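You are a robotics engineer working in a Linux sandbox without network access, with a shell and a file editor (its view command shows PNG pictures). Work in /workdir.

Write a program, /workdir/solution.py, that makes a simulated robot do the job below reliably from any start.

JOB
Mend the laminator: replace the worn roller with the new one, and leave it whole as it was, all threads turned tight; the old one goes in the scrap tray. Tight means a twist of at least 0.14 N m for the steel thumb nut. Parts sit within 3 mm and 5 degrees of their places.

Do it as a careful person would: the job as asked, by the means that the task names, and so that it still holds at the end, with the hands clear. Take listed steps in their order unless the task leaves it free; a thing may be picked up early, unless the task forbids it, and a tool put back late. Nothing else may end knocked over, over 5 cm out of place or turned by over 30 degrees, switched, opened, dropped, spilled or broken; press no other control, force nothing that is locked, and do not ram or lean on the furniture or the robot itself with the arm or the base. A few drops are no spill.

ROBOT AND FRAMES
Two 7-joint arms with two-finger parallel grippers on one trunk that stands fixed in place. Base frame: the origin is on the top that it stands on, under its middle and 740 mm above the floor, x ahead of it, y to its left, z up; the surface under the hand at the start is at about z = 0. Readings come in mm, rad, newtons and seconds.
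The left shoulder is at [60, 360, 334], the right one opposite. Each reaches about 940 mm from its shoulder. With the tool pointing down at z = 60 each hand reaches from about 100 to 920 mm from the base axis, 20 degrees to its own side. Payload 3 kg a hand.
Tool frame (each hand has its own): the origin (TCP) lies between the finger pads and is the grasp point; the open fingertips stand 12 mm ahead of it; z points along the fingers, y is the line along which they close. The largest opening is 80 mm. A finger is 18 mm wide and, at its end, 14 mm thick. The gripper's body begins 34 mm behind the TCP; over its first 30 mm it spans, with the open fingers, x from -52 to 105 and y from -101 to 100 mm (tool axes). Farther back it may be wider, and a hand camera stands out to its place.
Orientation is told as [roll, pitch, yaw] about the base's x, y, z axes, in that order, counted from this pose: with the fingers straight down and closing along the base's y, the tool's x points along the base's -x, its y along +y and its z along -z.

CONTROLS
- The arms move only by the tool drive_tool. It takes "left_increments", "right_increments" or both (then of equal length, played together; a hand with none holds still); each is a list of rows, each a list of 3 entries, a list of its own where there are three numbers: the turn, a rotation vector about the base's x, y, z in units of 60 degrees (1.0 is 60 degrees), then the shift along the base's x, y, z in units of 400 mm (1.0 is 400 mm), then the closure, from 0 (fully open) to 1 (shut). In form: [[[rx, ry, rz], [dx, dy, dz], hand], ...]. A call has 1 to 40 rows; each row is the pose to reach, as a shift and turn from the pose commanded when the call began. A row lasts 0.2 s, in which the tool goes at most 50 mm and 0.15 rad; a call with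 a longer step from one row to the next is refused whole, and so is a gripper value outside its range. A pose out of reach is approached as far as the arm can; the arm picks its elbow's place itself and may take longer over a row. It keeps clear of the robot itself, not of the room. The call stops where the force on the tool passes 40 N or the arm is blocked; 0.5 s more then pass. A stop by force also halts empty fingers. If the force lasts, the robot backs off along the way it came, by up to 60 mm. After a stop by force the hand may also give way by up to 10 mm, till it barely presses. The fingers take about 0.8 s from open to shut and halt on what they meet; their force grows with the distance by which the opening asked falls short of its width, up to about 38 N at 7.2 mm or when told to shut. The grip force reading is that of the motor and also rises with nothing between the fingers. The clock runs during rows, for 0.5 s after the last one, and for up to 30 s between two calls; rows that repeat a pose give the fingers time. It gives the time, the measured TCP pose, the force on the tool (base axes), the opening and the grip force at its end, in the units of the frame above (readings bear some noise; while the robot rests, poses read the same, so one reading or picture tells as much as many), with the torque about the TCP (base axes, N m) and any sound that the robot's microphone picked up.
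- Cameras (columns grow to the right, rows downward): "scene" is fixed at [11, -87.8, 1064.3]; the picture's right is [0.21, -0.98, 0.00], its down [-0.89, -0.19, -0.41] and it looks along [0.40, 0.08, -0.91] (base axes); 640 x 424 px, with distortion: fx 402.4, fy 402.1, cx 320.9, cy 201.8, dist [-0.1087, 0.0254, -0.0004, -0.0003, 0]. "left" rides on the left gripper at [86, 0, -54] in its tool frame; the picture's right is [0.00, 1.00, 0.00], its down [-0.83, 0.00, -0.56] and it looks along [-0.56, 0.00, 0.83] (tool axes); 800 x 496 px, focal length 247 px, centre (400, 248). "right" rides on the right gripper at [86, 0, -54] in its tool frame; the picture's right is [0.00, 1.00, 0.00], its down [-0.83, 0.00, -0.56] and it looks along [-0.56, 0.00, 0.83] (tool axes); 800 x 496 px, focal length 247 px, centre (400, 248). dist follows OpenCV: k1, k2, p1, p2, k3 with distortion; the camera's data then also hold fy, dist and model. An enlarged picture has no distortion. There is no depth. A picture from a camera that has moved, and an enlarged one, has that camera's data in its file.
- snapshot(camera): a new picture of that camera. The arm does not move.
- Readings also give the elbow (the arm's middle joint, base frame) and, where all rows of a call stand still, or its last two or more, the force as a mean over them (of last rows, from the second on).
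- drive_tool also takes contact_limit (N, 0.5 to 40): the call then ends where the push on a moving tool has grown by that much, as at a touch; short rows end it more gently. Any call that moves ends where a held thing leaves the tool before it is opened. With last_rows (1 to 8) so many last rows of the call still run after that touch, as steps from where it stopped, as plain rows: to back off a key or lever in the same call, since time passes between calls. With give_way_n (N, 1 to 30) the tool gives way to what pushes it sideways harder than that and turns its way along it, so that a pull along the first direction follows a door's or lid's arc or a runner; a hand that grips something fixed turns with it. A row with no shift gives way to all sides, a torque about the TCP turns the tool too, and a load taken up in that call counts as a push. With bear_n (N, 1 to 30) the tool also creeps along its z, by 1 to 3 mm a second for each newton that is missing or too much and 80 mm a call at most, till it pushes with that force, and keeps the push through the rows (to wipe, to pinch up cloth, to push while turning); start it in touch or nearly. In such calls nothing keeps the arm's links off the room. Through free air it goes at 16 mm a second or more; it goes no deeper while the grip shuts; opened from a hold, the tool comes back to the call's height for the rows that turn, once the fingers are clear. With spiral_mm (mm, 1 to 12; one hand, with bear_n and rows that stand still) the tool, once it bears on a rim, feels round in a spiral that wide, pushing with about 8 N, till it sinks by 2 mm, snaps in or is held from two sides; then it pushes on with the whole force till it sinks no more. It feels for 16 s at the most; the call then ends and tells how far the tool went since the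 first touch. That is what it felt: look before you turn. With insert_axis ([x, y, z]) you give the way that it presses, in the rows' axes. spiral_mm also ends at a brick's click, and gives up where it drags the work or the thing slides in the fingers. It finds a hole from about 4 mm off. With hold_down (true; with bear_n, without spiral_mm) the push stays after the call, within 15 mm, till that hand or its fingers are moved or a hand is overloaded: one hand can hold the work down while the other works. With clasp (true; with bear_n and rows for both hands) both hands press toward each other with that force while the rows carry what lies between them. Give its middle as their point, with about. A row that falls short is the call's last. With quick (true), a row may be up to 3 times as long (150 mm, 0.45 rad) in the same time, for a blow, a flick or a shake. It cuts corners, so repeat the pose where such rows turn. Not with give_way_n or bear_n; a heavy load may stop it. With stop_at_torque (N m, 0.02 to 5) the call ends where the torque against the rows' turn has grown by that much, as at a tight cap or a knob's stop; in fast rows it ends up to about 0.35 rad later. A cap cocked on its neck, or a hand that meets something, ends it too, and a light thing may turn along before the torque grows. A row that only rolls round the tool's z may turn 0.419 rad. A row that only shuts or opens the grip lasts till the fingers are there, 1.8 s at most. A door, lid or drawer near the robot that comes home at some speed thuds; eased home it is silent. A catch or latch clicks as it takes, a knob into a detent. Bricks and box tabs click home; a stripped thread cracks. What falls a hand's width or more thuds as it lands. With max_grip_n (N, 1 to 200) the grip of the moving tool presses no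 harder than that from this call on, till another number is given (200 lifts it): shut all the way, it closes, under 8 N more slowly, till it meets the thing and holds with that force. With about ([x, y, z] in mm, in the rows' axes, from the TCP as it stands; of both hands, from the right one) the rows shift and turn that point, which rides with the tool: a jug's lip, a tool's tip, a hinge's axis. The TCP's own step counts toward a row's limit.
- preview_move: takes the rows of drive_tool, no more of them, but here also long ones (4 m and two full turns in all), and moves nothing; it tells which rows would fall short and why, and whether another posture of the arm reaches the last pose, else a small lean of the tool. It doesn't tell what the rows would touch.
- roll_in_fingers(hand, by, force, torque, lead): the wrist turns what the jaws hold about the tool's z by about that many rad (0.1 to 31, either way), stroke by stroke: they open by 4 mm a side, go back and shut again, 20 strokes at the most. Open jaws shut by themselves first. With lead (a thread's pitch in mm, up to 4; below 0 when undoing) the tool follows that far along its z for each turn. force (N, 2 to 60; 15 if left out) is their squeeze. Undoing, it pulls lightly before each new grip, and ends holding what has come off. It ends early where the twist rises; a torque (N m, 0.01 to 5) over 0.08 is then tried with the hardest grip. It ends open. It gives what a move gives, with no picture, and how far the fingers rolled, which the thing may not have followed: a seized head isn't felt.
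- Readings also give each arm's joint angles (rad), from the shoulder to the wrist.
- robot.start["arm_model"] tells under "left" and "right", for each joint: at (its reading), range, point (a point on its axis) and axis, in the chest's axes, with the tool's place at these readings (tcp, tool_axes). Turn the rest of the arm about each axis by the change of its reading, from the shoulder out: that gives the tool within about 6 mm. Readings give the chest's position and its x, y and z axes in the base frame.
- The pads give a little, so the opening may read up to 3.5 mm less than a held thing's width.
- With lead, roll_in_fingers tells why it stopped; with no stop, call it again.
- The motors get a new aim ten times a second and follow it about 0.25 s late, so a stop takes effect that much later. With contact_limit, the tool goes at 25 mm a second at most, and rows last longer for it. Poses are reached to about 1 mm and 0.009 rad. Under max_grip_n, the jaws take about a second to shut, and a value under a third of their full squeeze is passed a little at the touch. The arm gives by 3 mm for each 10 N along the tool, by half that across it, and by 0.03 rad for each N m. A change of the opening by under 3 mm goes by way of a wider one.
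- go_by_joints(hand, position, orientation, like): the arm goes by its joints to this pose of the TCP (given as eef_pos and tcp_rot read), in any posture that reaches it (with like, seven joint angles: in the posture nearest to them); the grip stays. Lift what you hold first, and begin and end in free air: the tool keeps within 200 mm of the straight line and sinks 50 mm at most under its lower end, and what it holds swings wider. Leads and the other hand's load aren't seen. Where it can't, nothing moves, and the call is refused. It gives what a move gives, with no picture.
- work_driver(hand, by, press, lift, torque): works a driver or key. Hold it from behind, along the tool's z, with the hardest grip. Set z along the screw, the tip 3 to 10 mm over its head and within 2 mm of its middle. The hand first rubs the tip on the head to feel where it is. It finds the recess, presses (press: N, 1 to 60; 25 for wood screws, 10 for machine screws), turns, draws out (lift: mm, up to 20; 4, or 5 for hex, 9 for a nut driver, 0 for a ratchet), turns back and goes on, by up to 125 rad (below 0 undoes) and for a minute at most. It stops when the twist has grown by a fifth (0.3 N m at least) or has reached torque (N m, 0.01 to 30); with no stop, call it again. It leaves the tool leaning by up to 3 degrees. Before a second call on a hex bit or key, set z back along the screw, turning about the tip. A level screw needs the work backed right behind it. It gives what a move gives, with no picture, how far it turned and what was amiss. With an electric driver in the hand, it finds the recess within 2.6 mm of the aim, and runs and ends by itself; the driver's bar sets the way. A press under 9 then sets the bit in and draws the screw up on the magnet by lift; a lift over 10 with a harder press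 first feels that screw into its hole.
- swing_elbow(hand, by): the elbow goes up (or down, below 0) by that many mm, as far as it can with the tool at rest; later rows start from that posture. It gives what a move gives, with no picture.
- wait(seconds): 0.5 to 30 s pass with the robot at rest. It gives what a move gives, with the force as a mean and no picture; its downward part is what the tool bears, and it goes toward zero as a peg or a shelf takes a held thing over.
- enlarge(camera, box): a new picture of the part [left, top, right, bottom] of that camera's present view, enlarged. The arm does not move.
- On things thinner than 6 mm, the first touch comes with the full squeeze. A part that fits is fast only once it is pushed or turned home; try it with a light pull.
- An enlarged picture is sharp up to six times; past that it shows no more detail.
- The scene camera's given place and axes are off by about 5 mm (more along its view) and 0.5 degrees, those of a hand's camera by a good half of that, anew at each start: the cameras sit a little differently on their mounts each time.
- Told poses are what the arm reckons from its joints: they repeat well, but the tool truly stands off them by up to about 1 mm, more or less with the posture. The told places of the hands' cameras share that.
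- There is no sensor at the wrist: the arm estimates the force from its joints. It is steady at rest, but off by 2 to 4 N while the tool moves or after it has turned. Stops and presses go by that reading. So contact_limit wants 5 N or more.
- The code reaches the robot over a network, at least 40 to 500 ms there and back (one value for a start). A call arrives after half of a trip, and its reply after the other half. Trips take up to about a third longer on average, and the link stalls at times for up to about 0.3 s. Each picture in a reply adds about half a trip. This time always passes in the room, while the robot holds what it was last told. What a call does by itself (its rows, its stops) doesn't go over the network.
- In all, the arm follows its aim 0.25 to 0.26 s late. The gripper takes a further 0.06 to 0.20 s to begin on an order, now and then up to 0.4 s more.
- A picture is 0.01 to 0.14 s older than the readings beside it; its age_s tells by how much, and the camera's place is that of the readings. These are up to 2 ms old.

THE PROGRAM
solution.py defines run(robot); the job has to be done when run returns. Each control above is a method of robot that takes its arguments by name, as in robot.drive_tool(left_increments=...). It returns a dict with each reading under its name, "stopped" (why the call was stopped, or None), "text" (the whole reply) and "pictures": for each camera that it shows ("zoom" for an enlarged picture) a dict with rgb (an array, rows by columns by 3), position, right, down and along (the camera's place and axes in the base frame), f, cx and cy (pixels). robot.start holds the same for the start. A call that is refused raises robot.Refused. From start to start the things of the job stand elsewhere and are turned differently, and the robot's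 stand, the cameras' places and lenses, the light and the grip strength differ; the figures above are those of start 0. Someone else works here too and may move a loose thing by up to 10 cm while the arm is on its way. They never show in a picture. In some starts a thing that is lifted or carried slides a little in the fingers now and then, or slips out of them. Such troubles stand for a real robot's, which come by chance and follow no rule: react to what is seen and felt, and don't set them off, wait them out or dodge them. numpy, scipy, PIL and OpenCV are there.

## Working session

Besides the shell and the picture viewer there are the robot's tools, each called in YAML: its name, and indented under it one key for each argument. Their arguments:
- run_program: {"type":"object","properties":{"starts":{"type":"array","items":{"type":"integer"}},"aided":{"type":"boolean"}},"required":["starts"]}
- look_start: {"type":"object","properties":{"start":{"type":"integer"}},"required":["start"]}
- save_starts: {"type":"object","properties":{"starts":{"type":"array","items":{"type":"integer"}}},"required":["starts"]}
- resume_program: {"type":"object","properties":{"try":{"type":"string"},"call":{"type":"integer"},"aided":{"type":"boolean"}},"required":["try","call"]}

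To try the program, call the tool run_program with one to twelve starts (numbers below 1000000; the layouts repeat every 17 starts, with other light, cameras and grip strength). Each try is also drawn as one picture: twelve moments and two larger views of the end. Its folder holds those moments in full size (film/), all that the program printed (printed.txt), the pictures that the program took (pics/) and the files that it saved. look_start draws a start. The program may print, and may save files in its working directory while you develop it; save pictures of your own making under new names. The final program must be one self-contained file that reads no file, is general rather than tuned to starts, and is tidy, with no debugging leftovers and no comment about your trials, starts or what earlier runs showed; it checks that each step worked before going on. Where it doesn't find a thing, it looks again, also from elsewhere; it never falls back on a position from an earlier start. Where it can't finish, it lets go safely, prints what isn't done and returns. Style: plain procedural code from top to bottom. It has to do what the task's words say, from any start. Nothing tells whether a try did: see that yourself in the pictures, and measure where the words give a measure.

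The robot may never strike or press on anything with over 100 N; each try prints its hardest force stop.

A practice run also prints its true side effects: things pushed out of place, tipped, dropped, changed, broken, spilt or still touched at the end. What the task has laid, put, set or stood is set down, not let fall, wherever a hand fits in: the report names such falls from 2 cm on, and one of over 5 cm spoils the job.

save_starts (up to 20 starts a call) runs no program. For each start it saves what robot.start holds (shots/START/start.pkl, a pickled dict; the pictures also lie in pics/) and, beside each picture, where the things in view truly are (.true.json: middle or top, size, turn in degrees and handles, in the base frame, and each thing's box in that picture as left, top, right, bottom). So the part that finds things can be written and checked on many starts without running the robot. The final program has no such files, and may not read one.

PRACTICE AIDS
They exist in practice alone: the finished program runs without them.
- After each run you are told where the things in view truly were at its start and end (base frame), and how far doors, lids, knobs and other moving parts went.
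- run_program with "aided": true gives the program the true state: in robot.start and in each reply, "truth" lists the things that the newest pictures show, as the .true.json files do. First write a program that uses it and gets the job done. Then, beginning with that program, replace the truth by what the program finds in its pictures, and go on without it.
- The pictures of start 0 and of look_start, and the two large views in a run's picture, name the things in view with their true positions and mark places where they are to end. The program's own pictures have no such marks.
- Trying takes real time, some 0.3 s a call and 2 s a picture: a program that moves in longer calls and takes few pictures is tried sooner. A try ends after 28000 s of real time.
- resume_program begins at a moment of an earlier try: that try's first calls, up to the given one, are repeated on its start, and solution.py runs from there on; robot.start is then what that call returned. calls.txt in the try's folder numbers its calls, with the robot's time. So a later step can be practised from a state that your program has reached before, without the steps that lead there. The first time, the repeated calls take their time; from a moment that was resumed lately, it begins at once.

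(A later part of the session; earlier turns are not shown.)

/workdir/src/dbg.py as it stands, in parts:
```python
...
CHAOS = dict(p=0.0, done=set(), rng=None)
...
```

run_program:
  starts: [0,1,2,3,4,5,6,7,8,9,10,11]
  aided: true

```text
start 0: the program ran to its end; ended at 576 s after 242 calls; force stops 0; side effects: none; picture: runs/027_start0/film.png
truly, at the start (base frame, mm): roller middle [291.0, -353.0, 19.0], turned -47.0 degrees; pressure bar middle [319.0, -80.0, 101.0], turned -90.0 degrees; steel thumb nut middle [319.0, 18.0, 117.0], turned -90.0 degrees; steel thumb nut middle [319.0, -178.0, 117.0], turned -90.0 degrees; worn roller middle [319.0, -80.0, 75.0], turned -90.0 degrees; scrap top [226.0, 176.0, 4.0], turned -113.0 degrees; leaflet middle [637.0, -111.0, 133.0], turned -98.0 degrees
truly, at the end (base frame, mm): roller middle [291.0, -353.0, 19.0], turned -47.0 degrees; pressure bar middle [319.0, -80.0, 101.0], turned -90.0 degrees; steel thumb nut middle [449.0, 176.0, 15.0], turned -60.0 degrees; steel thumb nut middle [319.0, -178.0, 117.0], turned -90.0 degrees; worn roller middle [319.0, -80.0, 75.0], turned -90.0 degrees; scrap top [203.0, 183.0, 4.0], turned -123.0 degrees
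Trying again: CHAOS top first nut
Trying again: the right arm found no clear way
While clearing the hands: the right arm found no clear way
While clearing the hands: the right arm found no clear way
While clearing the hands: the right arm found no clear way
Trying again: the fingers did not get down round the first nut
Trying again: the left arm found no clear way
Trying again: the left arm found no clear way
Trying again: the left arm found no clear way
Trying again: the left arm found no clear way
Trying again: the left arm found no clear way
Trying again: the left arm found no clear way
Stopped: the first nut could not be brought to the bench. Not done: first nut to the bench, second nut to the bench, bar to the bench, worn roller to the tray, new roller to the seat, bar to the seat, first nut to the seat, second nut to the seat, worn roller to the tray.

start 1: the program ran to its end; ended at 1873 s after 717 calls; force stops 0; side effects: none; picture: runs/027_start1/film.png
truly, at the start (base frame, mm): roller middle [152.0, 13.0, 19.0], turned 87.0 degrees; pressure bar middle [319.0, 70.0, 101.0], turned -90.0 degrees; steel thumb nut middle [319.0, 168.0, 117.0], turned -90.0 degrees; steel thumb nut middle [319.0, -28.0, 117.0], turned -90.0 degrees; worn roller middle [319.0, 70.0, 75.0], turned -90.0 degrees; scrap top [233.0, 291.0, 4.0], turned -119.0 degrees; leaflet middle [608.0, 91.0, 133.0], turned -107.0 degrees; scrap tray middle [233.0, 291.0, 18.0], turned -119.0 degrees
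truly, at the end (base frame, mm): roller middle [319.0, 70.0, 75.0], turned 90.0 degrees; pressure bar middle [318.0, 69.0, 101.0], turned -90.0 degrees; steel thumb nut middle [319.0, 168.0, 117.0], turned 24.0 degrees; steel thumb nut middle [319.0, -28.0, 117.0], turned -9.0 degrees; worn roller middle [250.0, 298.0, 23.0], turned -119.0 degrees; scrap top [238.0, 289.0, 4.0], turned -119.0 degrees
Trying again: CHAOS lift first nut
Trying again: the right hand fell short: stopped in row 2 (right hand): the force on the tool changed by as much as was asked; the commanded pose now lies on the row's line, as far along as the tool got
Trying again: the left hand fell short: stopped in row 2 (left hand): the force on the tool changed by as much as was asked; the commanded pose now lies on the row's line, as far along as the tool got
Trying again: CHAOS lift second nut
Trying again: the left hand fell short: stopped in row 2 (left hand): the force on the tool changed by as much as was asked; the commanded pose now lies on the row's line, as far along as the tool got
Trying again: the right hand fell short: stopped in row 2 (right hand): the force on the tool changed by as much as was asked; the commanded pose now lies on the row's line, as far along as the tool got
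Trying again: the left hand fell short: stopped in row 2 (left hand): the force on the tool changed by as much as was asked; the commanded pose now lies on the row's line, as far along as the tool got
Trying again: the right hand fell short: stopped in row 2 (right hand): the force on the tool changed by as much as was asked; the commanded pose now lies on the row's line, as far along as the tool got
Trying again: the left arm found no clear way
Trying again: CHAOS top worn roller
Trying again: the fingers did not get down round the worn roller
Trying again: CHAOS over new roller
Trying again: the new roller does not sit in its place
Trying again: CHAOS top bar
Trying again: CHAOS over second nut
Done.

start 2: the program ran to its end; ended at 1888 s after 705 calls; force stops 0; side effects: none; picture: runs/027_start2/film.png
truly, at the start (base frame, mm): roller middle [162.0, -67.0, 19.0], turned 85.0 degrees; pressure bar middle [319.0, -30.0, 101.0], turned -90.0 degrees; steel thumb nut middle [319.0, 68.0, 117.0], turned -90.0 degrees; steel thumb nut middle [319.0, -128.0, 117.0], turned -90.0 degrees; worn roller middle [319.0, -30.0, 75.0], turned -90.0 degrees; scrap top [249.0, 176.0, 4.0], turned 16.0 degrees; leaflet middle [549.0, 42.0, 133.0], turned -90.0 degrees
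truly, at the end (base frame, mm): roller middle [319.0, -30.0, 75.0], turned 90.0 degrees; pressure bar middle [318.0, -31.0, 101.0], turned -90.0 degrees; steel thumb nut middle [319.0, 68.0, 117.0], turned -160.0 degrees; steel thumb nut middle [319.0, -128.0, 117.0], turned -165.0 degrees; worn roller middle [240.0, 160.0, 23.0], turned -159.0 degrees; scrap top [251.0, 172.0, 4.0], turned 16.0 degrees
Trying again: the right hand fell short: stopped in row 2 (right hand): the force on the tool changed by as much as was asked; the commanded pose now lies on the row's line, as far along as the tool got
Trying again: CHAOS lift first nut
Trying again: the right hand fell short: stopped in row 2 (right hand): the force on the tool changed by as much as was asked; the commanded pose now lies on the row's line, as far along as the tool got
Trying again: the left arm found no clear way
Trying again: the right hand fell short: stopped in row 2 (right hand): the force on the tool changed by as much as was asked; the commanded pose now lies on the row's line, as far along as the tool got
Trying again: the left arm found no clear way
Trying again: the left hand fell short: stopped in row 2 (left hand): the force on the tool changed by as much as was asked; the commanded pose now lies on the row's line, as far along as the tool got
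Trying again: CHAOS over second nut
Trying again: CHAOS lift bar
Trying again: CHAOS over worn roller
Trying again: CHAOS over new roller
Trying again: CHAOS over bar
Trying again: CHAOS top first nut
Trying again: CHAOS lift second nut
Done.

start 3: the program ran to its end; ended at 557 s after 185 calls; force stops 0; side effects: none; picture: runs/027_start3/film.png
truly, at the start (base frame, mm): roller middle [305.0, -397.0, 19.0], turned 162.0 degrees; pressure bar middle [319.0, -130.0, 101.0], turned -90.0 degrees; steel thumb nut middle [319.0, -32.0, 117.0], turned -90.0 degrees; steel thumb nut middle [319.0, -228.0, 117.0], turned -90.0 degrees; worn roller middle [319.0, -130.0, 75.0], turned -90.0 degrees; scrap top [198.0, 149.0, 4.0], turned -56.0 degrees; leaflet middle [607.0, -126.0, 133.0], turned -108.0 degrees
truly, at the end (base frame, mm): roller middle [305.0, -397.0, 19.0], turned 162.0 degrees; pressure bar middle [319.0, -130.0, 101.0], turned -90.0 degrees; steel thumb nut middle [393.0, 138.0, 15.0], turned 0.0 degrees; steel thumb nut middle [319.0, -228.0, 117.0], turned -90.0 degrees; worn roller middle [319.0, -130.0, 75.0], turned -90.0 degrees; scrap top [198.0, 149.0, 4.0], turned -56.0 degrees
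Trying again: CHAOS over first nut
Trying again: the left arm found no clear way
Trying again: the right arm found no clear way
Trying again: the left arm found no clear way
Trying again: the left arm found no clear way
Trying again: the left arm found no clear way
Trying again: the left arm found no clear way
Trying again: the left arm found no clear way
Trying again: the left arm found no clear way
Stopped: the first nut could not be brought to the bench. Not done: first nut to the bench, second nut to the bench, bar to the bench, worn roller to the tray, new roller to the seat, bar to the seat, first nut to the seat, second nut to the seat, worn roller to the tray.

start 4: the program ran to its end; ended at 517 s after 208 calls; force stops 0; side effects: none; picture: runs/027_start4/film.png
truly, at the start (base frame, mm): roller middle [113.0, -184.0, 19.0], turned -59.0 degrees; pressure bar middle [269.0, -180.0, 101.0], turned -90.0 degrees; steel thumb nut middle [269.0, -82.0, 117.0], turned -90.0 degrees; steel thumb nut middle [269.0, -278.0, 117.0], turned -90.0 degrees; worn roller middle [269.0, -180.0, 75.0], turned -90.0 degrees; scrap top [159.0, 122.0, 4.0], turned -91.0 degrees; leaflet middle [479.0, -152.0, 133.0], turned -76.0 degrees
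truly, at the end (base frame, mm): roller middle [113.0, -184.0, 19.0], turned -59.0 degrees; pressure bar middle [269.0, -180.0, 101.0], turned -90.0 degrees; steel thumb nut middle [410.0, 226.0, 15.0], turned -90.0 degrees; steel thumb nut middle [269.0, -278.0, 117.0], turned -90.0 degrees; worn roller middle [269.0, -180.0, 75.0], turned -90.0 degrees; scrap top [159.0, 122.0, 4.0], turned -91.0 degrees
Trying again: the left hand fell short: stopped in row 2 (left hand): the force on the tool changed by as much as was asked; the commanded pose now lies on the row's line, as far along as the tool got
Trying again: CHAOS over first nut
Trying again: the right arm found no clear way
While clearing the hands: the right arm found no clear way
While clearing the hands: the right arm found no clear way
While clearing the hands: the right arm found no clear way
Trying again: the left arm found no clear way
Trying again: the left arm found no clear way
Trying again: the left arm found no clear way
Trying again: the left arm found no clear way
Trying again: the left arm found no clear way
Trying again: the left arm found no clear way
Stopped: the first nut could not be brought to the bench. Not done: first nut to the bench, second nut to the bench, bar to the bench, worn roller to the tray, new roller to the seat, bar to the seat, first nut to the seat, second nut to the seat, worn roller to the tray.

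start 5: the program ran to its end; ended at 574 s after 151 calls; force stops 0; side effects: none; picture: runs/027_start5/film.png
truly, at the start (base frame, mm): roller middle [324.0, -496.0, 19.0], turned 79.0 degrees; pressure bar middle [319.0, -130.0, 101.0], turned -90.0 degrees; steel thumb nut middle [319.0, -32.0, 117.0], turned -90.0 degrees; steel thumb nut middle [319.0, -228.0, 117.0], turned -90.0 degrees; worn roller middle [319.0, -130.0, 75.0], turned -90.0 degrees; scrap top [228.0, 185.0, 4.0], turned -123.0 degrees; leaflet middle [557.0, -131.0, 133.0], turned -94.0 degrees
truly, at the end (base frame, mm): roller middle [324.0, -496.0, 19.0], turned 79.0 degrees; pressure bar middle [319.0, -130.0, 101.0], turned -90.0 degrees; steel thumb nut middle [344.0, 80.0, 9.0], turned 15.0 degrees; steel thumb nut middle [398.0, -268.0, 9.0], turned 159.0 degrees; worn roller middle [319.0, -130.0, 75.0], turned -90.0 degrees; scrap top [228.0, 185.0, 4.0], turned -123.0 degrees
Trying again: CHAOS top second nut
Trying again: the left arm found no clear way
Trying again: the left arm found no clear way
Trying again: the left arm found no clear way
Trying again: the left arm found no clear way
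Trying again: the left arm found no clear way
Trying again: the left arm found no clear way
Trying again: the left arm found no clear way
Trying again: the left arm found no clear way
Stopped: the second nut could not be brought to the bench. Not done: second nut to the bench, bar to the bench, worn roller to the tray, new roller to the seat, bar to the seat, first nut to the seat, second nut to the seat, worn roller to the tray.

start 6: the program ran to its end; ended at 737 s after 192 calls; force stops 0; side effects: none; picture: runs/027_start6/film.png
truly, at the start (base frame, mm): roller middle [449.0, -271.0, 19.0], turned -38.0 degrees; pressure bar middle [319.0, 20.0, 101.0], turned -90.0 degrees; steel thumb nut middle [319.0, 118.0, 117.0], turned -90.0 degrees; steel thumb nut middle [319.0, -78.0, 117.0], turned -90.0 degrees; worn roller middle [319.0, 20.0, 75.0], turned -90.0 degrees; scrap top [314.0, 338.0, 4.0], turned -81.0 degrees; leaflet middle [583.0, 58.0, 133.0], turned -107.0 degrees
truly, at the end (base frame, mm): roller middle [449.0, -271.0, 19.0], turned -38.0 degrees; pressure bar middle [319.0, 20.0, 101.0], turned -90.0 degrees; steel thumb nut middle [190.0, 172.0, 9.0], turned -107.0 degrees; steel thumb nut middle [270.0, -138.0, 15.0], turned -83.0 degrees; worn roller middle [319.0, 20.0, 75.0], turned -90.0 degrees; scrap top [314.0, 338.0, 4.0], turned -81.0 degrees
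Trying again: CHAOS over first nut
Trying again: CHAOS top second nut
Trying again: the left arm found no clear way
Trying again: the left arm found no clear way
Trying again: the left arm found no clear way
Trying again: the right arm found no clear way
Trying again: the left arm found no clear way
Trying again: the left arm found no clear way
Trying again: the left arm found no clear way
Trying again: the left arm found no clear way
Stopped: the second nut could not be brought to the bench. Not done: second nut to the bench, bar to the bench, worn roller to the tray, new roller to the seat, bar to the seat, first nut to the seat, second nut to the seat, worn roller to the tray.

start 7: the program ran to its end; ended at 858 s after 291 calls; force stops 0; side effects: none; picture: runs/027_start7/film.png
truly, at the start (base frame, mm): roller middle [434.0, -286.0, 19.0], turned 51.0 degrees; pressure bar middle [319.0, -30.0, 101.0], turned -90.0 degrees; steel thumb nut middle [319.0, 68.0, 117.0], turned -90.0 degrees; steel thumb nut middle [319.0, -128.0, 117.0], turned -90.0 degrees; worn roller middle [319.0, -30.0, 75.0], turned -90.0 degrees; scrap top [261.0, 275.0, 4.0], turned -78.0 degrees; leaflet middle [526.0, 80.0, 133.0], turned -100.0 degrees
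truly, at the end (base frame, mm): roller middle [434.0, -286.0, 19.0], turned 51.0 degrees; pressure bar middle [264.0, -27.0, 58.0], turned -77.0 degrees; steel thumb nut middle [160.0, 134.0, 9.0], turned -105.0 degrees; steel thumb nut middle [183.0, -8.0, 9.0], turned -104.0 degrees; worn roller middle [319.0, -30.0, 75.0], turned -90.0 degrees; scrap top [261.0, 275.0, 4.0], turned -78.0 degrees
Trying again: the left hand fell short: stopped in row 2 (left hand): the force on the tool changed by as much as was asked; the commanded pose now lies on the row's line, as far along as the tool got
Trying again: CHAOS top bar
Trying again: the fingers did not get down round the bar
Trying again: the fingers did not get down round the bar
Trying again: the fingers did not get down round the bar
Trying again: the fingers did not get down round the bar
Trying again: the fingers did not get down round the bar
Trying again: the fingers did not get down round the bar
Trying again: the fingers did not get down round the bar
Trying again: the fingers did not get down round the bar
Stopped: the bar could not be brought to the bench. Not done: bar to the bench, worn roller to the tray, new roller to the seat, bar to the seat, first nut to the seat, second nut to the seat, worn roller to the tray.

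start 8: the program ran to its end; ended at 1559 s after 559 calls; force stops 0; side effects: none; picture: runs/027_start8/film.png
truly, at the start (base frame, mm): roller middle [422.0, -224.0, 19.0], turned -130.0 degrees; pressure bar middle [319.0, 70.0, 101.0], turned -90.0 degrees; steel thumb nut middle [319.0, 168.0, 117.0], turned -90.0 degrees; steel thumb nut middle [319.0, -28.0, 117.0], turned -90.0 degrees; worn roller middle [319.0, 70.0, 75.0], turned -90.0 degrees; scrap top [261.0, 347.0, 4.0], turned -93.0 degrees; leaflet middle [524.0, 178.0, 133.0], turned -98.0 degrees; scrap tray middle [261.0, 347.0, 18.0], turned -93.0 degrees
truly, at the end (base frame, mm): roller middle [319.0, 70.0, 75.0], turned -90.0 degrees; pressure bar middle [319.0, 71.0, 101.0], turned -90.0 degrees; steel thumb nut middle [319.0, 168.0, 117.0], turned -19.0 degrees; steel thumb nut middle [319.0, -28.0, 117.0], turned -60.0 degrees; worn roller middle [289.0, 358.0, 23.0], turned 90.0 degrees; scrap top [261.0, 347.0, 4.0], turned -93.0 degrees
Trying again: CHAOS lift first nut
Trying again: the right hand fell short: stopped in row 2 (right hand): the force on the tool changed by as much as was asked; the commanded pose now lies on the row's line, as far along as the tool got
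Trying again: the left arm found no clear way
Trying again: the right hand fell short: stopped in row 2 (right hand): the force on the tool changed by as much as was asked; the commanded pose now lies on the row's line, as far along as the tool got
Trying again: the left hand fell short: stopped in row 2 (left hand): the force on the tool changed by as much as was asked; the commanded pose now lies on the row's line, as far along as the tool got
Trying again: CHAOS over second nut
Trying again: CHAOS over worn roller
Trying again: CHAOS lift new roller
Trying again: CHAOS over bar
Trying again: CHAOS top first nut
Done.

start 9: the program ran to its end; ended at 658 s after 255 calls; force stops 0; side effects: none; picture: runs/027_start9/film.png
truly, at the start (base frame, mm): roller middle [228.0, -471.0, 19.0], turned 140.0 degrees; pressure bar middle [319.0, -230.0, 101.0], turned -90.0 degrees; steel thumb nut middle [319.0, -132.0, 117.0], turned -90.0 degrees; steel thumb nut middle [319.0, -328.0, 117.0], turned -90.0 degrees; worn roller middle [319.0, -230.0, 75.0], turned -90.0 degrees; scrap top [240.0, 42.0, 4.0], turned -79.0 degrees; leaflet middle [633.0, -337.0, 133.0], turned -91.0 degrees
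truly, at the end (base frame, mm): 
Trying again: the left hand fell short: stopped in row 2 (left hand): the force on the tool changed by as much as was asked; the commanded pose now lies on the row's line, as far along as the tool got
Trying again: CHAOS top first nut
Trying again: the fingers did not get down round the first nut
Trying again: the fingers did not get down round the first nut
Trying again: the right arm found no clear way
While clearing the hands: the right arm found no clear way
While clearing the hands: the right arm found no clear way
While clearing the hands: the right arm found no clear way
Trying again: the fingers did not get down round the first nut
Trying again: the fingers did not get down round the first nut
Trying again: the right arm found no clear way
While clearing the hands: the right arm found no clear way
While clearing the hands: the right arm found no clear way
While clearing the hands: the right arm found no clear way
Trying again: the fingers did not get down round the first nut
Stopped: the first nut could not be brought to the bench. Not done: first nut to the bench, second nut to the bench, bar to the bench, worn roller to the tray, new roller to the seat, bar to the seat, first nut to the seat, second nut to the seat, worn roller to the tray.

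start 10: the program ran to its end; ended at 815 s after 304 calls; force stops 0; side effects: none; picture: runs/027_start10/film.png
truly, at the start (base frame, mm): roller middle [295.0, -401.0, 19.0], turned -83.0 degrees; pressure bar middle [319.0, -130.0, 101.0], turned -90.0 degrees; steel thumb nut middle [319.0, -32.0, 117.0], turned -90.0 degrees; steel thumb nut middle [319.0, -228.0, 117.0], turned -90.0 degrees; worn roller middle [319.0, -130.0, 75.0], turned -90.0 degrees; scrap top [403.0, 151.0, 4.0], turned -90.0 degrees; leaflet middle [588.0, -259.0, 133.0], turned -78.0 degrees; scrap tray middle [403.0, 151.0, 18.0], turned -90.0 degrees
truly, at the end (base frame, mm): roller middle [319.0, -131.0, 75.0], turned 90.0 degrees; pressure bar middle [318.0, -129.0, 101.0], turned -90.0 degrees; steel thumb nut middle [392.0, -26.0, 9.0], turned -151.0 degrees; steel thumb nut middle [184.0, -136.0, 9.0], turned 75.0 degrees; worn roller middle [411.0, 163.0, 23.0], turned -90.0 degrees; scrap top [404.0, 151.0, 4.0], turned -90.0 degrees
Trying again: CHAOS top first nut
Trying again: CHAOS top bar
Trying again: the left arm found no clear way
Trying again: the left arm found no clear way
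Trying again: the left arm found no clear way
Trying again: the left arm found no clear way
Trying again: the left arm found no clear way
Trying again: the left arm found no clear way
Trying again: the left arm found no clear way
Trying again: the left arm found no clear way
Trying again: the left arm found no clear way
Stopped: the first nut could not be brought to the seat. Not done: first nut to the seat, second nut to the seat, worn roller to the tray.

start 11: the program ran to its end; ended at 1033 s after 388 calls; force stops 0; side effects: none; picture: runs/027_start11/film.png
truly, at the start (base frame, mm): roller middle [197.0, -73.0, 19.0], turned 106.0 degrees; pressure bar middle [319.0, -130.0, 101.0], turned -90.0 degrees; steel thumb nut middle [319.0, -32.0, 117.0], turned -90.0 degrees; steel thumb nut middle [319.0, -228.0, 117.0], turned -90.0 degrees; worn roller middle [319.0, -130.0, 75.0], turned -90.0 degrees; scrap top [250.0, 155.0, 4.0], turned -54.0 degrees; leaflet middle [620.0, -61.0, 133.0], turned -97.0 degrees; scrap tray middle [250.0, 155.0, 18.0], turned -54.0 degrees
truly, at the end (base frame, mm): roller middle [319.0, -130.0, 75.0], turned 90.0 degrees; pressure bar middle [402.0, -127.0, 7.0], turned -87.0 degrees; steel thumb nut middle [430.0, 40.0, 9.0], turned -43.0 degrees; steel thumb nut middle [441.0, -64.0, 9.0], turned -15.0 degrees; worn roller middle [239.0, 161.0, 23.0], turned -54.0 degrees; scrap top [250.0, 156.0, 4.0], turned -54.0 degrees
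Trying again: CHAOS lift first nut
Trying again: the right arm found no clear way
Trying again: the left arm found no clear way
Trying again: the left arm found no clear way
Trying again: CHAOS lift worn roller
Trying again: the fingers did not get down round the new roller
Trying again: CHAOS over bar
Trying again: the left arm found no clear way
Trying again: the left arm found no clear way
Trying again: the left arm found no clear way
Trying again: the left arm found no clear way
Trying again: the left arm found no clear way
Trying again: the left arm found no clear way
Trying again: the left arm found no clear way
Trying again: the left arm found no clear way
Stopped: the bar could not be brought to the seat. Not done: bar to the seat, first nut to the seat, second nut to the seat, worn roller to the tray.
```

```bash
cd /workdir; for s in 2 7; do echo == $s; grep -E "^(roll|on stud|TROUBLE|CHAOS|BRING|odd|STEP|glide.*contact_limit': 15)" runs/027_start$s/log.txt | sed -e 's/the commanded pose.*got//' -e 's/|T roller.*pressu/|T pressu/' | cut -c1-190 | head -42; done
```

```text
== 2
BRING 47 first nut bench
STEP first nut bench [0.46 0.2 ] [0. 0.] right
on stud support 0.97 [ 0.92 -1.38  1.29] [0.07 0.57 6.1 ] |T steel  [319, 68, 117] y-90.0 t0 z[108.0, 125.0]; steel  [319, -128, 117] y-90.0 t0 z[108.0, 125.0]
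roll right [319.3  67.9 126.1] 45.9 -12.409 None 162.3
on stud support 0.99 [0.19 1.43 3.39] [-0.33 -0.43  9.6 ] |T steel  [319, 68, 119] y-114.0 t0 z[111.0, 128.0]; steel  [319, -128, 117] y-90.0 t0 z[108.0, 125.0]
roll right [319.2  67.6 128.1] 44.7 -12.566 None 227.5
on stud support 0.95 [0.   1.54 5.9 ] [-0.43 -0.73 11.6 ] |T steel  [319, 68, 122] y-113.0 t0 z[113.0, 130.0]; steel  [319, -128, 117] y-90.0 t0 z[108.0, 125.0]
roll right [319.4  67.6 130.7] 44.7 -12.566 None 292.6
on stud support 0.99 [-0.2   1.38  8.46] [-0.23 -0.73 14.2 ] |T steel  [319, 68, 124] y-112.0 t0 z[116.0, 133.0]; steel  [319, -128, 117] y-90.0 t0 z[108.0, 125.0]
glide right [319.   68.3 139.6] -> [319.   68.3 131.7] F [-0.5 -0.6 -0.2] w 28.5 [-0.2   0.58  1.19  2.34 -0.85  0.75 -3.5 ] {'contact_limit': 15} stopped in row 2 (right hand): the force on
TROUBLE the right hand fell short: stopped in row 2 (right hand): the force on the tool changed by as much as was asked;  |T pressu [319, -30, 101] y-90.0 t0 z[94.0, 108.0]; steel  [319, 68,
BRING 76 first nut bench
STEP first nut bench [0.46 3.2 ] [0. 0.] left
on stud support 0.99 [-0.67  0.29  7.93] [ 0.16 -0.42  6.4 ] |T steel  [319, 68, 124] y-112.0 t0 z[116.0, 133.0]; steel  [319, -128, 117] y-90.0 t0 z[108.0, 125.0]
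roll left [318.9  68.4 136.6] 29.4 -1.92 it has come off its thread and is still held 335.6
glide left [318.9  68.4 144.3] -> [318.7  68.4 144.9] F [ 0.2  0.3 -1.6] w 29.1 [ 0.44 -0.1   0.42  2.76  0.09  0.47  1.65] {'contact_limit': 15} None [] 337.8
CHAOS lift first nut [318.4  68.2 194.2] 0.0
TROUBLE CHAOS lift first nut |T pressu [319, -30, 101] y-90.0 t0 z[94.0, 108.0]; steel  [319, 68, 124] y-2.0 t0 z[116.0, 133.0]; steel  [319, -128, 117] y-90.0 t0 z[108.0, 125.0]; worn r [31
BRING 99 first nut bench
odd first nut support 0.97 0 [320.2   58.49 135.23] [-64.6   0. ]
STEP first nut bench [3.13 3.08] [0. 0.] right
odd first nut support 0.99 0 [318.66  66.49 126.29] [-158.4    0. ]
odd first nut support 0.99 0 [318.76  66.85 126.37] [-174.1    0. ]
glide right [318.7  66.7 140.3] -> [318.6  66.7 132.3] F [0.3 1.4 1.3] w 29.4 [ 0.62  0.22  0.39  2.4  -0.15  0.55  0.16] {'contact_limit': 15} stopped in row 2 (right hand): the force on th
TROUBLE the right hand fell short: stopped in row 2 (right hand): the force on the tool changed by as much as was asked;  |T pressu [319, -30, 101] y-90.0 t0 z[94.0, 108.0]; steel  [319, 68,
BRING 123 first nut bench
odd first nut support 0.74 1 [341.79  18.08 158.63] [179.5   0. ]
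STEP first nut bench [inf inf] [0. 0.] left
TROUBLE the left arm found no clear way |T pressu [319, -30, 101] y-90.0 t0 z[94.0, 108.0]; steel  [319, 68, 124] y-2.0 t0 z[116.0, 133.0]; steel  [319, -128, 117] y-90.0 t0 z[108.0, 125.0];
BRING 128 first nut bench
odd first nut support 1.00 0 [ 317.32 -122.09  124.14] [-49.3   0. ]
odd first nut support 0.97 0 [320.08  59.35 135.  ] [-69.4   0. ]
STEP first nut bench [6.13 6.08] [0. 0.] right
odd first nut support 0.97 0 [321.86  65.86 127.45] [-106.8    0. ]
odd first nut support 0.99 0 [321.55  66.42 127.16] [-55.5   0. ]
glide right [321.5  66.  141.7] -> [321.5  66.  133.7] F [-0.5 -2.6 -1.4] w 28.8 [ 0.98  0.2   0.04  2.4  -0.01  0.53 -1.43] {'contact_limit': 15} stopped in row 2 (right hand): the force on
TROUBLE the right hand fell short: stopped in row 2 (right hand): the force on the tool changed by as much as was asked;  |T pressu [319, -30, 101] y-90.0 t0 z[94.0, 108.0]; steel  [319, 68,
BRING 153 first nut bench
odd first nut support 0.59 1 [339.34 -25.77  60.5 ] [150.4   0. ]
STEP first nut bench [inf inf] [0. 0.] left
TROUBLE the left arm found no clear way |T pressu [319, -30, 101] y-90.0 t0 z[94.0, 108.0]; steel  [319, 68, 124] y-2.0 t0 z[116.0, 133.0]; steel  [319, -128, 117] y-90.0 t0 z[108.0, 125.0];
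BRING 158 first nut bench
== 7
BRING 46 first nut bench
STEP first nut bench [0.37 0.19] [0. 0.] right
on stud support 0.98 [-0.79 -1.    0.94] [0.14 0.21 7.1 ] |T steel  [319, 68, 117] y-90.0 t0 z[108.0, 125.0]; steel  [319, -128, 117] y-90.0 t0 z[108.0, 125.0]
roll right [318.9  68.  126.8] 45.8 -13.456 None 150.7
on stud support 0.99 [-1.09  0.74  3.88] [-0.16 -0.89 10.3 ] |T steel  [319, 68, 119] y-54.0 t0 z[111.0, 128.0]; steel  [319, -128, 117] y-90.0 t0 z[108.0, 125.0]
roll right [319.2  67.4 131.5] 44.7 -15.708 None 227.5
on stud support 0.98 [-0.99  0.76  7.08] [ 0.14 -1.49 15.  ] |T steel  [319, 68, 123] y127.0 t0 z[114.0, 131.0]; steel  [319, -128, 117] y-90.0 t0 z[108.0, 125.0]
roll right [318.7  68.1 137.9] 28.7 -9.425 it has come off its thread and is still held 274.5
glide right [318.6  68.1 146.2] -> [318.2  68.3 146.2] F [-0.7 -2.2  1.5] w 28.5 [-0.25  0.57  1.25  2.35 -0.81  0.77 -3.5 ] {'contact_limit': 15} None [] 276.5
BRING 83 second nut bench
STEP second nut bench [0.15 2.36] [0. 0.] left
on stud support 0.99 [-0.65  0.63  1.2 ] [-0.29  0.78  6.5 ] |T steel  [160, 134, 9] y-105.0 t0 z[0.0, 17.0]; steel  [319, -128, 117] y-90.0 t0 z[108.0, 125.0]
roll left [ 318.8 -128.   126. ] 45.8 -11.711 None 381.3
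on stud support 0.99 [-0.44 -1.54  3.6 ] [ 0.11 -0.52  9.5 ] |T steel  [160, 134, 9] y-105.0 t0 z[0.0, 17.0]; steel  [319, -128, 119] y-155.0 t0 z[111.0, 128.0]
roll left [ 318.7 -127.5  128.7] 44.9 -12.566 None 445.8
on stud support 0.99 [-0.04 -1.19  5.68] [ 0.01 -0.02 12.2 ] |T steel  [160, 134, 9] y-105.0 t0 z[0.0, 17.0]; steel  [319, -128, 122] y-155.0 t0 z[113.0, 130.0]
roll left [ 318.6 -128.2  131.3] 44.9 -12.566 None 510.3
on stud support 0.99 [-0.04 -1.13  8.43] [-0.09 -0.72 14.8 ] |T steel  [160, 134, 9] y-105.0 t0 z[0.0, 17.0]; steel  [319, -128, 124] y-154.0 t0 z[116.0, 133.0]
glide left [ 318.6 -128.   140.1] -> [ 318.6 -128.   132.1] F [0.7 0.  0.3] w 28.6 [ 1.76  0.41 -0.67  2.2   0.42  0.66  2.03] {'contact_limit': 15} stopped in row 2 (left hand): the force o
TROUBLE the left hand fell short: stopped in row 2 (left hand): the force on the tool changed by as much as was asked;  |T pressu [319, -30, 101] y-90.0 t0 z[94.0, 108.0]; steel  [160, 134, 
BRING 111 second nut bench
STEP second nut bench [3.15 2.36] [0. 0.] right
on stud support 0.98 [-0.34  0.93  8.09] [0.58 0.11 7.  ] |T steel  [160, 134, 9] y-105.0 t0 z[0.0, 17.0]; steel  [319, -128, 124] y-154.0 t0 z[116.0, 133.0]
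roll right [ 318.8 -127.7  136.7] 28.9 -9.076 it has come off its thread and is still held 576.6
glide right [ 318.7 -127.7  144.5] -> [ 319.  -127.9  145.3] F [-0.3 -0.3 -1.3] w 28.6 [ 0.45 -0.22  0.32  2.89  0.15  0.45 -3.21] {'contact_limit': 15} None [] 578.5
BRING 139 bar bench
STEP bar bench [2.28 0.9 ] [0. 0.] right
glide right [318.  -39.1 116.5] -> [318.  -39.5 117.1] F [ 1.1 -1.  -0.9] w 25.7 [ 0.83  0.05  0.06  2.69 -0.01  0.4  -0.67] {'contact_limit': 15} None [] 617.3
CHAOS top bar [247.1 -86.8 188.4] 0.0
TROUBLE CHAOS top bar |T pressu [264, -27, 58] y-77.0 t27 z[0.0, 116.0]; steel  [160, 134, 9] y-105.0 t0 z[0.0, 17.0]; steel  [183, -8, 9] y-104.0 t0 z[0.0, 17.0]; worn r [319, -30, 75] y-90
BRING 160 bar bench
odd bar support 0.78 None [257.82 -56.11  22.1 ] [104.3 -31.8]
STEP bar bench [inf inf] [0. 0.] left
odd bar support 0.75 None [262.11 -17.71 130.06] [103.   18.8]
odd bar support 0.85 None [264.   -26.61  58.74] [102.8 -26.9]
odd bar support 0.82 None [263.95 -25.09  59.12] [102.7 -27.3]
TROUBLE the fingers did not get down round the bar |T pressu [264, -27, 58] y-77.0 t27 z[0.0, 116.0]; steel  [160, 134, 9] y-105.0 t0 z[0.0, 17.0]; steel  [183, -8, 9] y-104.0 t0 z[0.0, 17.0
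BRING 182 bar bench
odd bar support 0.88 None [262.69 -23.87  57.41] [104.  -30.9]
STEP bar bench [22.14 19.87] [0. 0.] right
odd bar support 0.86 None [263.69 -26.15  58.46] [102.5 -27.3]
TROUBLE the fingers did not get down round the bar |T pressu [264, -27, 58] y-77.0 t27 z[0.0, 116.0]; steel  [160, 134, 9] y-105.0 t0 z[0.0, 17.0]; steel  [183, -8, 9] y-104.0 t0 z[0.0, 17.0
```

```bash
cd /workdir && for s in 0 3 4 5 6 9 10 11; do echo == $s; grep -E "^(TROUBLE|BRING|odd|level|STEP|at grip|in hand|REFUSED)" runs/027_start$s/log.txt | python3 -c "
import sys,re
L=[l.rstrip() for l in sys.stdin]
k=max(i for i,l in enumerate(L) if 'TROUBLE CHAOS' in l)
if '$s'=='10': k=[i for i,l in enumerate(L) if 'first nut seat' in l][0]
for l in L[k:k+int('${N:-16}')]:
    if l.startswith('TROUBLE'):
        a,b=l.split('|T'); l=a[:60]+' '.join(re.sub(r' z\[.*','',x) for x in b.split(';') if 'steel' in x or ('$s'=='11' and 'press' in x))
    else: l=l.split('|T')[0]
    print(l[:150])
"; done
```

```text
== 0
TROUBLE CHAOS top first nut  steel  [148, 36, 9] y-90.0 t180  steel  [319, -178, 117] y-90.0 t0
BRING 80 first nut bench
level tray support 0.94 None [206.03 184.93  17.5 ] 56.6 
level first nut support 0.70 1 [ 320.55 -276.45   15.  ] -178.5 
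odd first nut support 0.99 0 [ 320.89 -170.98  121.52] [-64.4   0. ]
level first nut support 0.88 2 [150.38  36.63   8.5 ] -57.0 
STEP first nut bench [21.89 20.59] [0. 0.] right
level first nut support 0.73 2 [147.65  35.71   8.5 ] 31.7 
odd first nut support 0.75 2 [148.72  36.39  10.59] [32.  0.]
at grip first nut support 0.84 [147.29  35.39   8.5 ] [-0.36 -0.32  0.  ] 
in hand first nut support 0.97 [383.49 143.17  81.21] moved [ 0.49  0.58 -0.81] [ 0. -0.  0.] 
level first nut support 0.76 2 [383.91 143.54   8.5 ] -59.0 
odd first nut support 0.79 2 [384.96 141.59  11.96] [-82.   0.]
BRING 112 first nut bench
level first nut support 0.93 2 [384.37 145.55   8.5 ] 100.7 
STEP first nut bench [3.49 2.1 ] [0. 0.] right
== 3
TROUBLE CHAOS over first nut  steel  [412, 57, 9] y85.0 t180  steel  [319, -228, 117] y-90.0 t0
BRING 80 first nut bench
level first nut support 0.94 2 [415.2   56.45   8.5 ] 99.9 
STEP first nut bench [3.56 1.27] [0. 0.] right
level first nut support 0.87 2 [410.99  56.94   8.5 ] 15.1 
at grip first nut support 0.87 [411.13  57.02   8.51] [0.14 0.08 0.01] 
in hand first nut support 1.00 [390.93 135.33  86.75] moved [0.96 0.86 0.67] [-0. -0.  0.] 
level first nut support 0.88 1 [392.77 137.87  15.  ] 90.6 
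BRING 111 first nut bench
level first nut support 0.66 1 [ 322.5  -338.67   15.  ] 28.9 
odd first nut support 0.97 0 [ 323.17 -222.59  122.44] [-72.2   0. ]
level first nut support 0.35 1 [-54.94  84.4   15.  ] 50.4 
odd first nut support 0.43 1 [-32.23  61.74  54.26] [-126.6    0. ]
level first nut support 0.68 1 [ 323.01 -341.04   15.  ] -179.0 
odd first nut support 0.98 0 [ 323.15 -221.43  123.45] [-86.1   0. ]
level first nut support 0.66 1 [338.29 -92.83  15.  ] -152.9 
== 4
TROUBLE CHAOS over first nut  steel  [279, 154, 9] y149.0 t180  steel  [269, -278, 117] y-90.0 t0
BRING 107 first nut bench
level first nut support 0.93 2 [278.22 154.89   8.5 ] 67.6 
STEP first nut bench [4.02 3.76] [0. 0.] right
level first nut support 0.94 2 [279.26 153.7    8.5 ] -2.1 
at grip first nut support 0.95 [280.71 153.44   8.52] [ 1.45 -0.27  0.01] 
TROUBLE the right arm found no clear way  steel  [279, 154, 81] y149.0 t180  steel  [269, -278, 117] y-90.0 t0
BRING 134 first nut bench
level first nut support 0.92 2 [277.99 154.58   8.5 ] 67.1 
STEP first nut bench [3.98 6.75] [0. 0.] left
level first nut support 0.94 2 [278.69 153.94   8.5 ] -6.7 
at grip first nut support 0.62 [279.89 153.72   8.52] [ 1.2  -0.22  0.02] 
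in hand first nut support 1.00 [408.1  223.73  85.36] moved [-0.97 -0.4   0.52] [ 0. -0. -0.] 
level first nut support 0.92 1 [410.   225.84  15.  ] 0.2 
BRING 164 first nut bench
level first nut support 0.68 1 [ 259.95 -403.91   15.  ] -1.8 
== 5
TROUBLE CHAOS top second nut  steel  [344, 80, 9] y15.0 t0  steel  [398, -268, 9] y159.0 t180
BRING 110 second nut bench
level second nut support 0.95 2 [ 398.7  -268.02    8.5 ] -137.4 
STEP second nut bench [inf inf] [0. 0.] left
TROUBLE the left arm found no clear way  steel  [344, 80, 9] y15.0 t0  steel  [398, -268, 9] y159.0 t180
BRING 115 second nut bench
level second nut support 0.95 2 [ 398.67 -268.05    8.5 ] -129.5 
STEP second nut bench [inf inf] [0. 0.] left
TROUBLE the left arm found no clear way  steel  [344, 80, 9] y15.0 t0  steel  [398, -268, 9] y159.0 t180
BRING 120 second nut bench
level second nut support 0.95 2 [ 398.72 -268.      8.5 ] -131.5 
STEP second nut bench [inf inf] [0. 0.] left
TROUBLE the left arm found no clear way  steel  [344, 80, 9] y15.0 t0  steel  [398, -268, 9] y159.0 t180
BRING 125 second nut bench
level second nut support 0.95 2 [ 398.69 -268.11    8.5 ] -131.7 
STEP second nut bench [inf inf] [0. 0.] left
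== 6
TROUBLE CHAOS top second nut  steel  [190, 172, 9] y-107.0 t0  steel  [270, -138, 15] y-83.0 t90
BRING 120 second nut bench
level second nut support 0.55 1 [ 264.54 -132.05   15.  ] 150.0 
odd second nut support 0.64 1 [294.78 -46.29 125.5 ] [1.8 0. ]
level second nut support 0.59 1 [343.29 164.54  15.  ] -179.7 
odd second nut support 0.61 1 [343.48 149.66  43.72] [-179.5    0. ]
level second nut support 0.61 1 [361.06 -62.52  15.  ] 10.7 
odd second nut support 0.68 1 [ 344.76 -133.19  203.51] [-179.    0.]
STEP second nut bench [inf inf] [0. 0.] left
TROUBLE the left arm found no clear way  steel  [190, 172, 9] y-107.0 t0  steel  [270, -138, 15] y-83.0 t90
BRING 127 second nut bench
level second nut support 0.53 1 [ 264.49 -131.93   15.  ] 149.7 
odd second nut support 0.55 1 [280.93 -72.36  87.56] [122.8 -18.4]
level second nut support 0.62 1 [342.99 158.12  15.  ] 179.0 
odd second nut support 0.62 1 [343.22 145.51  30.48] [179.4   0. ]
STEP second nut bench [inf inf] [0. 0.] left
== 9
TROUBLE CHAOS top first nut  steel  [503, -183, 9] y-172.0 t180  steel  [319, -328, 117] y-90.0 t0
BRING 106 first nut bench
level first nut support 0.62 1 [ 320.91 -467.51   15.  ] 1.1 
odd first nut support 0.95 0 [ 319.49 -321.6   120.54] [-120.1    0. ]
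level first nut support 0.96 2 [ 500.83 -184.11    8.5 ] -140.0 
STEP first nut bench [6.29 6.2 ] [0. 0.] right
level first nut support 0.86 2 [ 502.34 -182.38    8.5 ] 157.9 
TROUBLE the fingers did not get down round the first nut  steel  [503, -183, 9] y-172.0 t180  steel  [319, -328, 117] y-90.0 t0
BRING 126 first nut bench
level first nut support 0.95 2 [ 500.52 -183.02    8.5 ] -140.2 
STEP first nut bench [ 9.49 12.85] [0. 0.] left
level first nut support 0.97 2 [ 502.82 -182.12    8.5 ] 118.5 
TROUBLE the fingers did not get down round the first nut  steel  [503, -183, 9] y-172.0 t180  steel  [319, -328, 117] y-90.0 t0
BRING 145 first nut bench
level first nut support 0.95 2 [ 500.4  -183.05    8.5 ] -131.7 
STEP first nut bench [12.11 11.13] [0. 0.] right
== 10
BRING 258 first nut seat
level first nut support 0.97 0 [390.81 -24.74   8.5 ] -134.4 
STEP first nut seat [inf inf] [0.28 0.31] left
TROUBLE the left arm found no clear way  steel  [392, -26, 9] y-151.0 t0  steel  [184, -136, 9] y75.0 t0
BRING 263 first nut seat
level first nut support 0.97 0 [390.7  -24.78   8.5 ] -103.4 
STEP first nut seat [inf inf] [3.28 0.31] left
TROUBLE the left arm found no clear way  steel  [392, -26, 9] y-151.0 t0  steel  [184, -136, 9] y75.0 t0
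BRING 268 first nut seat
level first nut support 0.95 0 [390.71 -24.79   8.5 ] -104.5 
STEP first nut seat [inf inf] [6.28 0.31] left
TROUBLE the left arm found no clear way  steel  [392, -26, 9] y-151.0 t0  steel  [184, -136, 9] y75.0 t0
BRING 273 first nut seat
level first nut support 0.97 0 [390.7  -24.78   8.5 ] -121.2 
STEP first nut seat [inf inf] [9.28 0.31] left
TROUBLE the left arm found no clear way  steel  [392, -26, 9] y-151.0 t0  steel  [184, -136, 9] y75.0 t0
== 11
TROUBLE CHAOS over bar  pressu [402, -127, 7] y-87.0 t0  steel  [430, 40, 9] y-43.0 t0  steel  [441, -64, 9] y-15.0 t0
BRING 347 bar seat
level bar support 0.86 None [ 400.46 -129.68    7.  ] 92.7 
STEP bar seat [inf inf] [3.29 3.21] left
TROUBLE the left arm found no clear way  pressu [402, -127, 7] y-87.0 t0  steel  [430, 40, 9] y-43.0 t0  steel  [441, -64, 9] y-15.0 t0
BRING 352 bar seat
level bar support 0.86 None [ 400.46 -129.62    7.  ] 92.7 
STEP bar seat [inf inf] [6.29 3.21] left
TROUBLE the left arm found no clear way  pressu [402, -127, 7] y-87.0 t0  steel  [430, 40, 9] y-43.0 t0  steel  [441, -64, 9] y-15.0 t0
BRING 357 bar seat
level bar support 0.86 None [ 400.45 -129.69    7.  ] 92.7 
STEP bar seat [inf inf] [9.29 3.21] left
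TROUBLE the left arm found no clear way  pressu [402, -127, 7] y-87.0 t0  steel  [430, 40, 9] y-43.0 t0  steel  [441, -64, 9] y-15.0 t0
BRING 362 bar seat
level bar support 0.86 None [ 400.45 -129.59    7.  ] 92.7 
STEP bar seat [inf inf] [12.29  3.21] left
```

```bash
cd /workdir && for s in 0 9 7 1 11; do echo == $s; grep -B1 -E "^TROUBLE the fingers did not" runs/027_start$s/log.txt | grep -v TROUBLE | grep glide | cut -c1-215 | head -5; done; grep -c REFUSED runs/027_start*/log.txt; awk '/^BRING 107/,/^BRING 134/' runs/027_start4/log.txt | cut -c1-200 | tail -32
```

```text
== 0
== 9
== 7
== 1
== 11
runs/027_start0/log.txt:0
runs/027_start1/log.txt:0
runs/027_start10/log.txt:1
runs/027_start11/log.txt:0
runs/027_start2/log.txt:1
runs/027_start3/log.txt:0
runs/027_start4/log.txt:0
runs/027_start5/log.txt:0
runs/027_start6/log.txt:0
runs/027_start7/log.txt:0
runs/027_start8/log.txt:3
runs/027_start9/log.txt:0
glimpse first nut left score 0.83 [277.33 154.67   8.5 ] 0.0
pic 110 zoom w None left
level first nut support 0.93 2 [278.22 154.89   8.5 ] 67.6 |T steel  [279, 154, 9] y149.0 t180 z[0.0, 17.0]; steel  [269, -278, 117] y-90.0 t0 z[108.0, 125.0]
STEP first nut bench [4.02 3.76] [0. 0.] right
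hop right [ 464.85 -254.2   473.01] [ 0.79 -0.33 -0.46  1.99 -0.09  1.68 -0.84] dq 0.05 None 358.8
hop right [ 498.58 -148.68  445.16] [ 1.09 -0.35 -0.57  2.11 -0.18  1.24 -1.86] dq 0.04 None 361.0
hop right [451.16  21.29 376.5 ] [ 1.11 -0.05 -0.31  2.02 -0.1   1.15 -1.97] dq 0.07 None 362.4
hop right [343.16 158.78 257.41] [ 1.13  0.25 -0.06  1.93 -0.02  1.05 -2.08] dq 0.03 None 363.9
hop right [280.7  155.22  89.  ] [ 0.94  0.6   0.1   1.86  0.45  1.11 -2.53] dq 0.00 None 365.3
pic 116 right w None
glimpse first nut right score 0.82 [280.   154.67   8.5 ] 0.0
level first nut support 0.94 2 [279.26 153.7    8.5 ] -2.1 |T steel  [279, 154, 9] y149.0 t180 z[0.0, 17.0]; steel  [269, -278, 117] y-90.0 t0 z[108.0, 125.0]
glide right [281.74 154.03  89.  ] -> [282.2 153.2  88.6] F [ 0.9 -2.3 -2.1] w 47.5 [ 0.93  0.6   0.1   1.87  0.45  1.11 -2.54] {} None [] 368.2
glide right [281.74 154.03  17.  ] -> [281.4 154.   17.2] F [0.2 0.2 2.5] w 47.5 [ 0.95  0.75  0.1   1.82  0.47  1.01 -2.58] {'contact_limit': 12} None [] 371.7
pic 119 right w None
at grip first nut support 0.95 [280.71 153.44   8.52] [ 1.45 -0.27  0.01] |T steel  [279, 154, 9] y149.0 t180 z[0.0, 17.0]; steel  [269, -278, 117] y-90.0 t0 z[108.0, 125.0]
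glide right None -> [281.4 154.   17. ] F [0.41 0.04 2.2 ] w 29.0 [ 0.95  0.75  0.1   1.82  0.47  1.01 -2.58] {'max_grip_n': 200} None [] 373.8
glide right [281.4 154.   25. ] -> [281.3 154.2  24.8] F [ 0.3  0.  -2.7] w 29.0 [ 0.95  0.73  0.1   1.83  0.47  1.02 -2.58] {'contact_limit': 15} None [] 374.9
glide right [281.4 154.   89. ] -> [281.6 154.2  89.4] F [-0.3  1.4 -1.8] w 29.0 [ 0.96  0.6   0.08  1.86  0.46  1.12 -2.53] {} None [] 377.3
pic 123 scene w None
TROUBLE the right arm found no clear way |T roller [113, -184, 19] y-59.0 t0 z[0.0, 38.0]; pressu [269, -180, 101] y-90.0 t0 z[94.0, 108.0]; steel  [279, 154, 81] y149.0 t180 z[72.0, 90.0]; steel  [26
glide right [281.4 154.2 174. ] -> [281.5 153.8 173.5] F [ 0.6  0.8 -0.6] w 28.4 [ 0.93  0.45  0.1   1.87  0.43  1.25 -2.47] {} None [] 380.7
glide right [281.5 153.8  12. ] -> [281.3 154.1  17.4] F [-0.3 -1.   1.8] w 28.4 [ 0.95  0.75  0.1   1.82  0.46  1.02 -2.57] {'contact_limit': 8} stopped in row 17 (right hand): the force on the tool 
glide right None -> [281.3 154.   17.3] F [-0.34 -0.66  1.02] w 47.5 [ 0.95  0.75  0.1   1.82  0.46  1.02 -2.57] {} None [] 389.7
glide right [281.3 154.   89.3] -> [281.  153.3  89.2] F [ 0.1 -0.4 -0.9] w 47.5 [ 0.93  0.6   0.11  1.87  0.44  1.11 -2.52] {} None [] 391.3
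glide right None -> [281.2 153.6  89.4] F [ 0.12 -0.99 -0.88] w 79.6 [ 0.93  0.6   0.11  1.87  0.44  1.11 -2.52] {} None [] 392.6
hop right [242.77 206.29 342.25] [ 1.18  0.14  0.07  1.87  0.06  1.14 -1.55] dq 0.00 None 395.1
hop right [419.31  81.23 373.84] [ 0.94  0.03 -0.05  1.92  0.02  1.18 -0.76] dq 0.05 None 397.0
hop right [531.8  -94.85 402.01] [ 0.7  -0.07 -0.18  1.98 -0.02  1.22  0.02] dq 0.08 None 398.9
hop right [ 487.68 -226.62  454.33] [ 0.49 -0.18 -0.18  1.92 -0.    1.67  0.07] dq 0.03 None 400.5
hop right [ 400. -330.  520.] [ 0.28 -0.29 -0.18  1.86  0.01  2.12  0.13] dq 0.01 None 401.9
BRING 134 first nut bench
```

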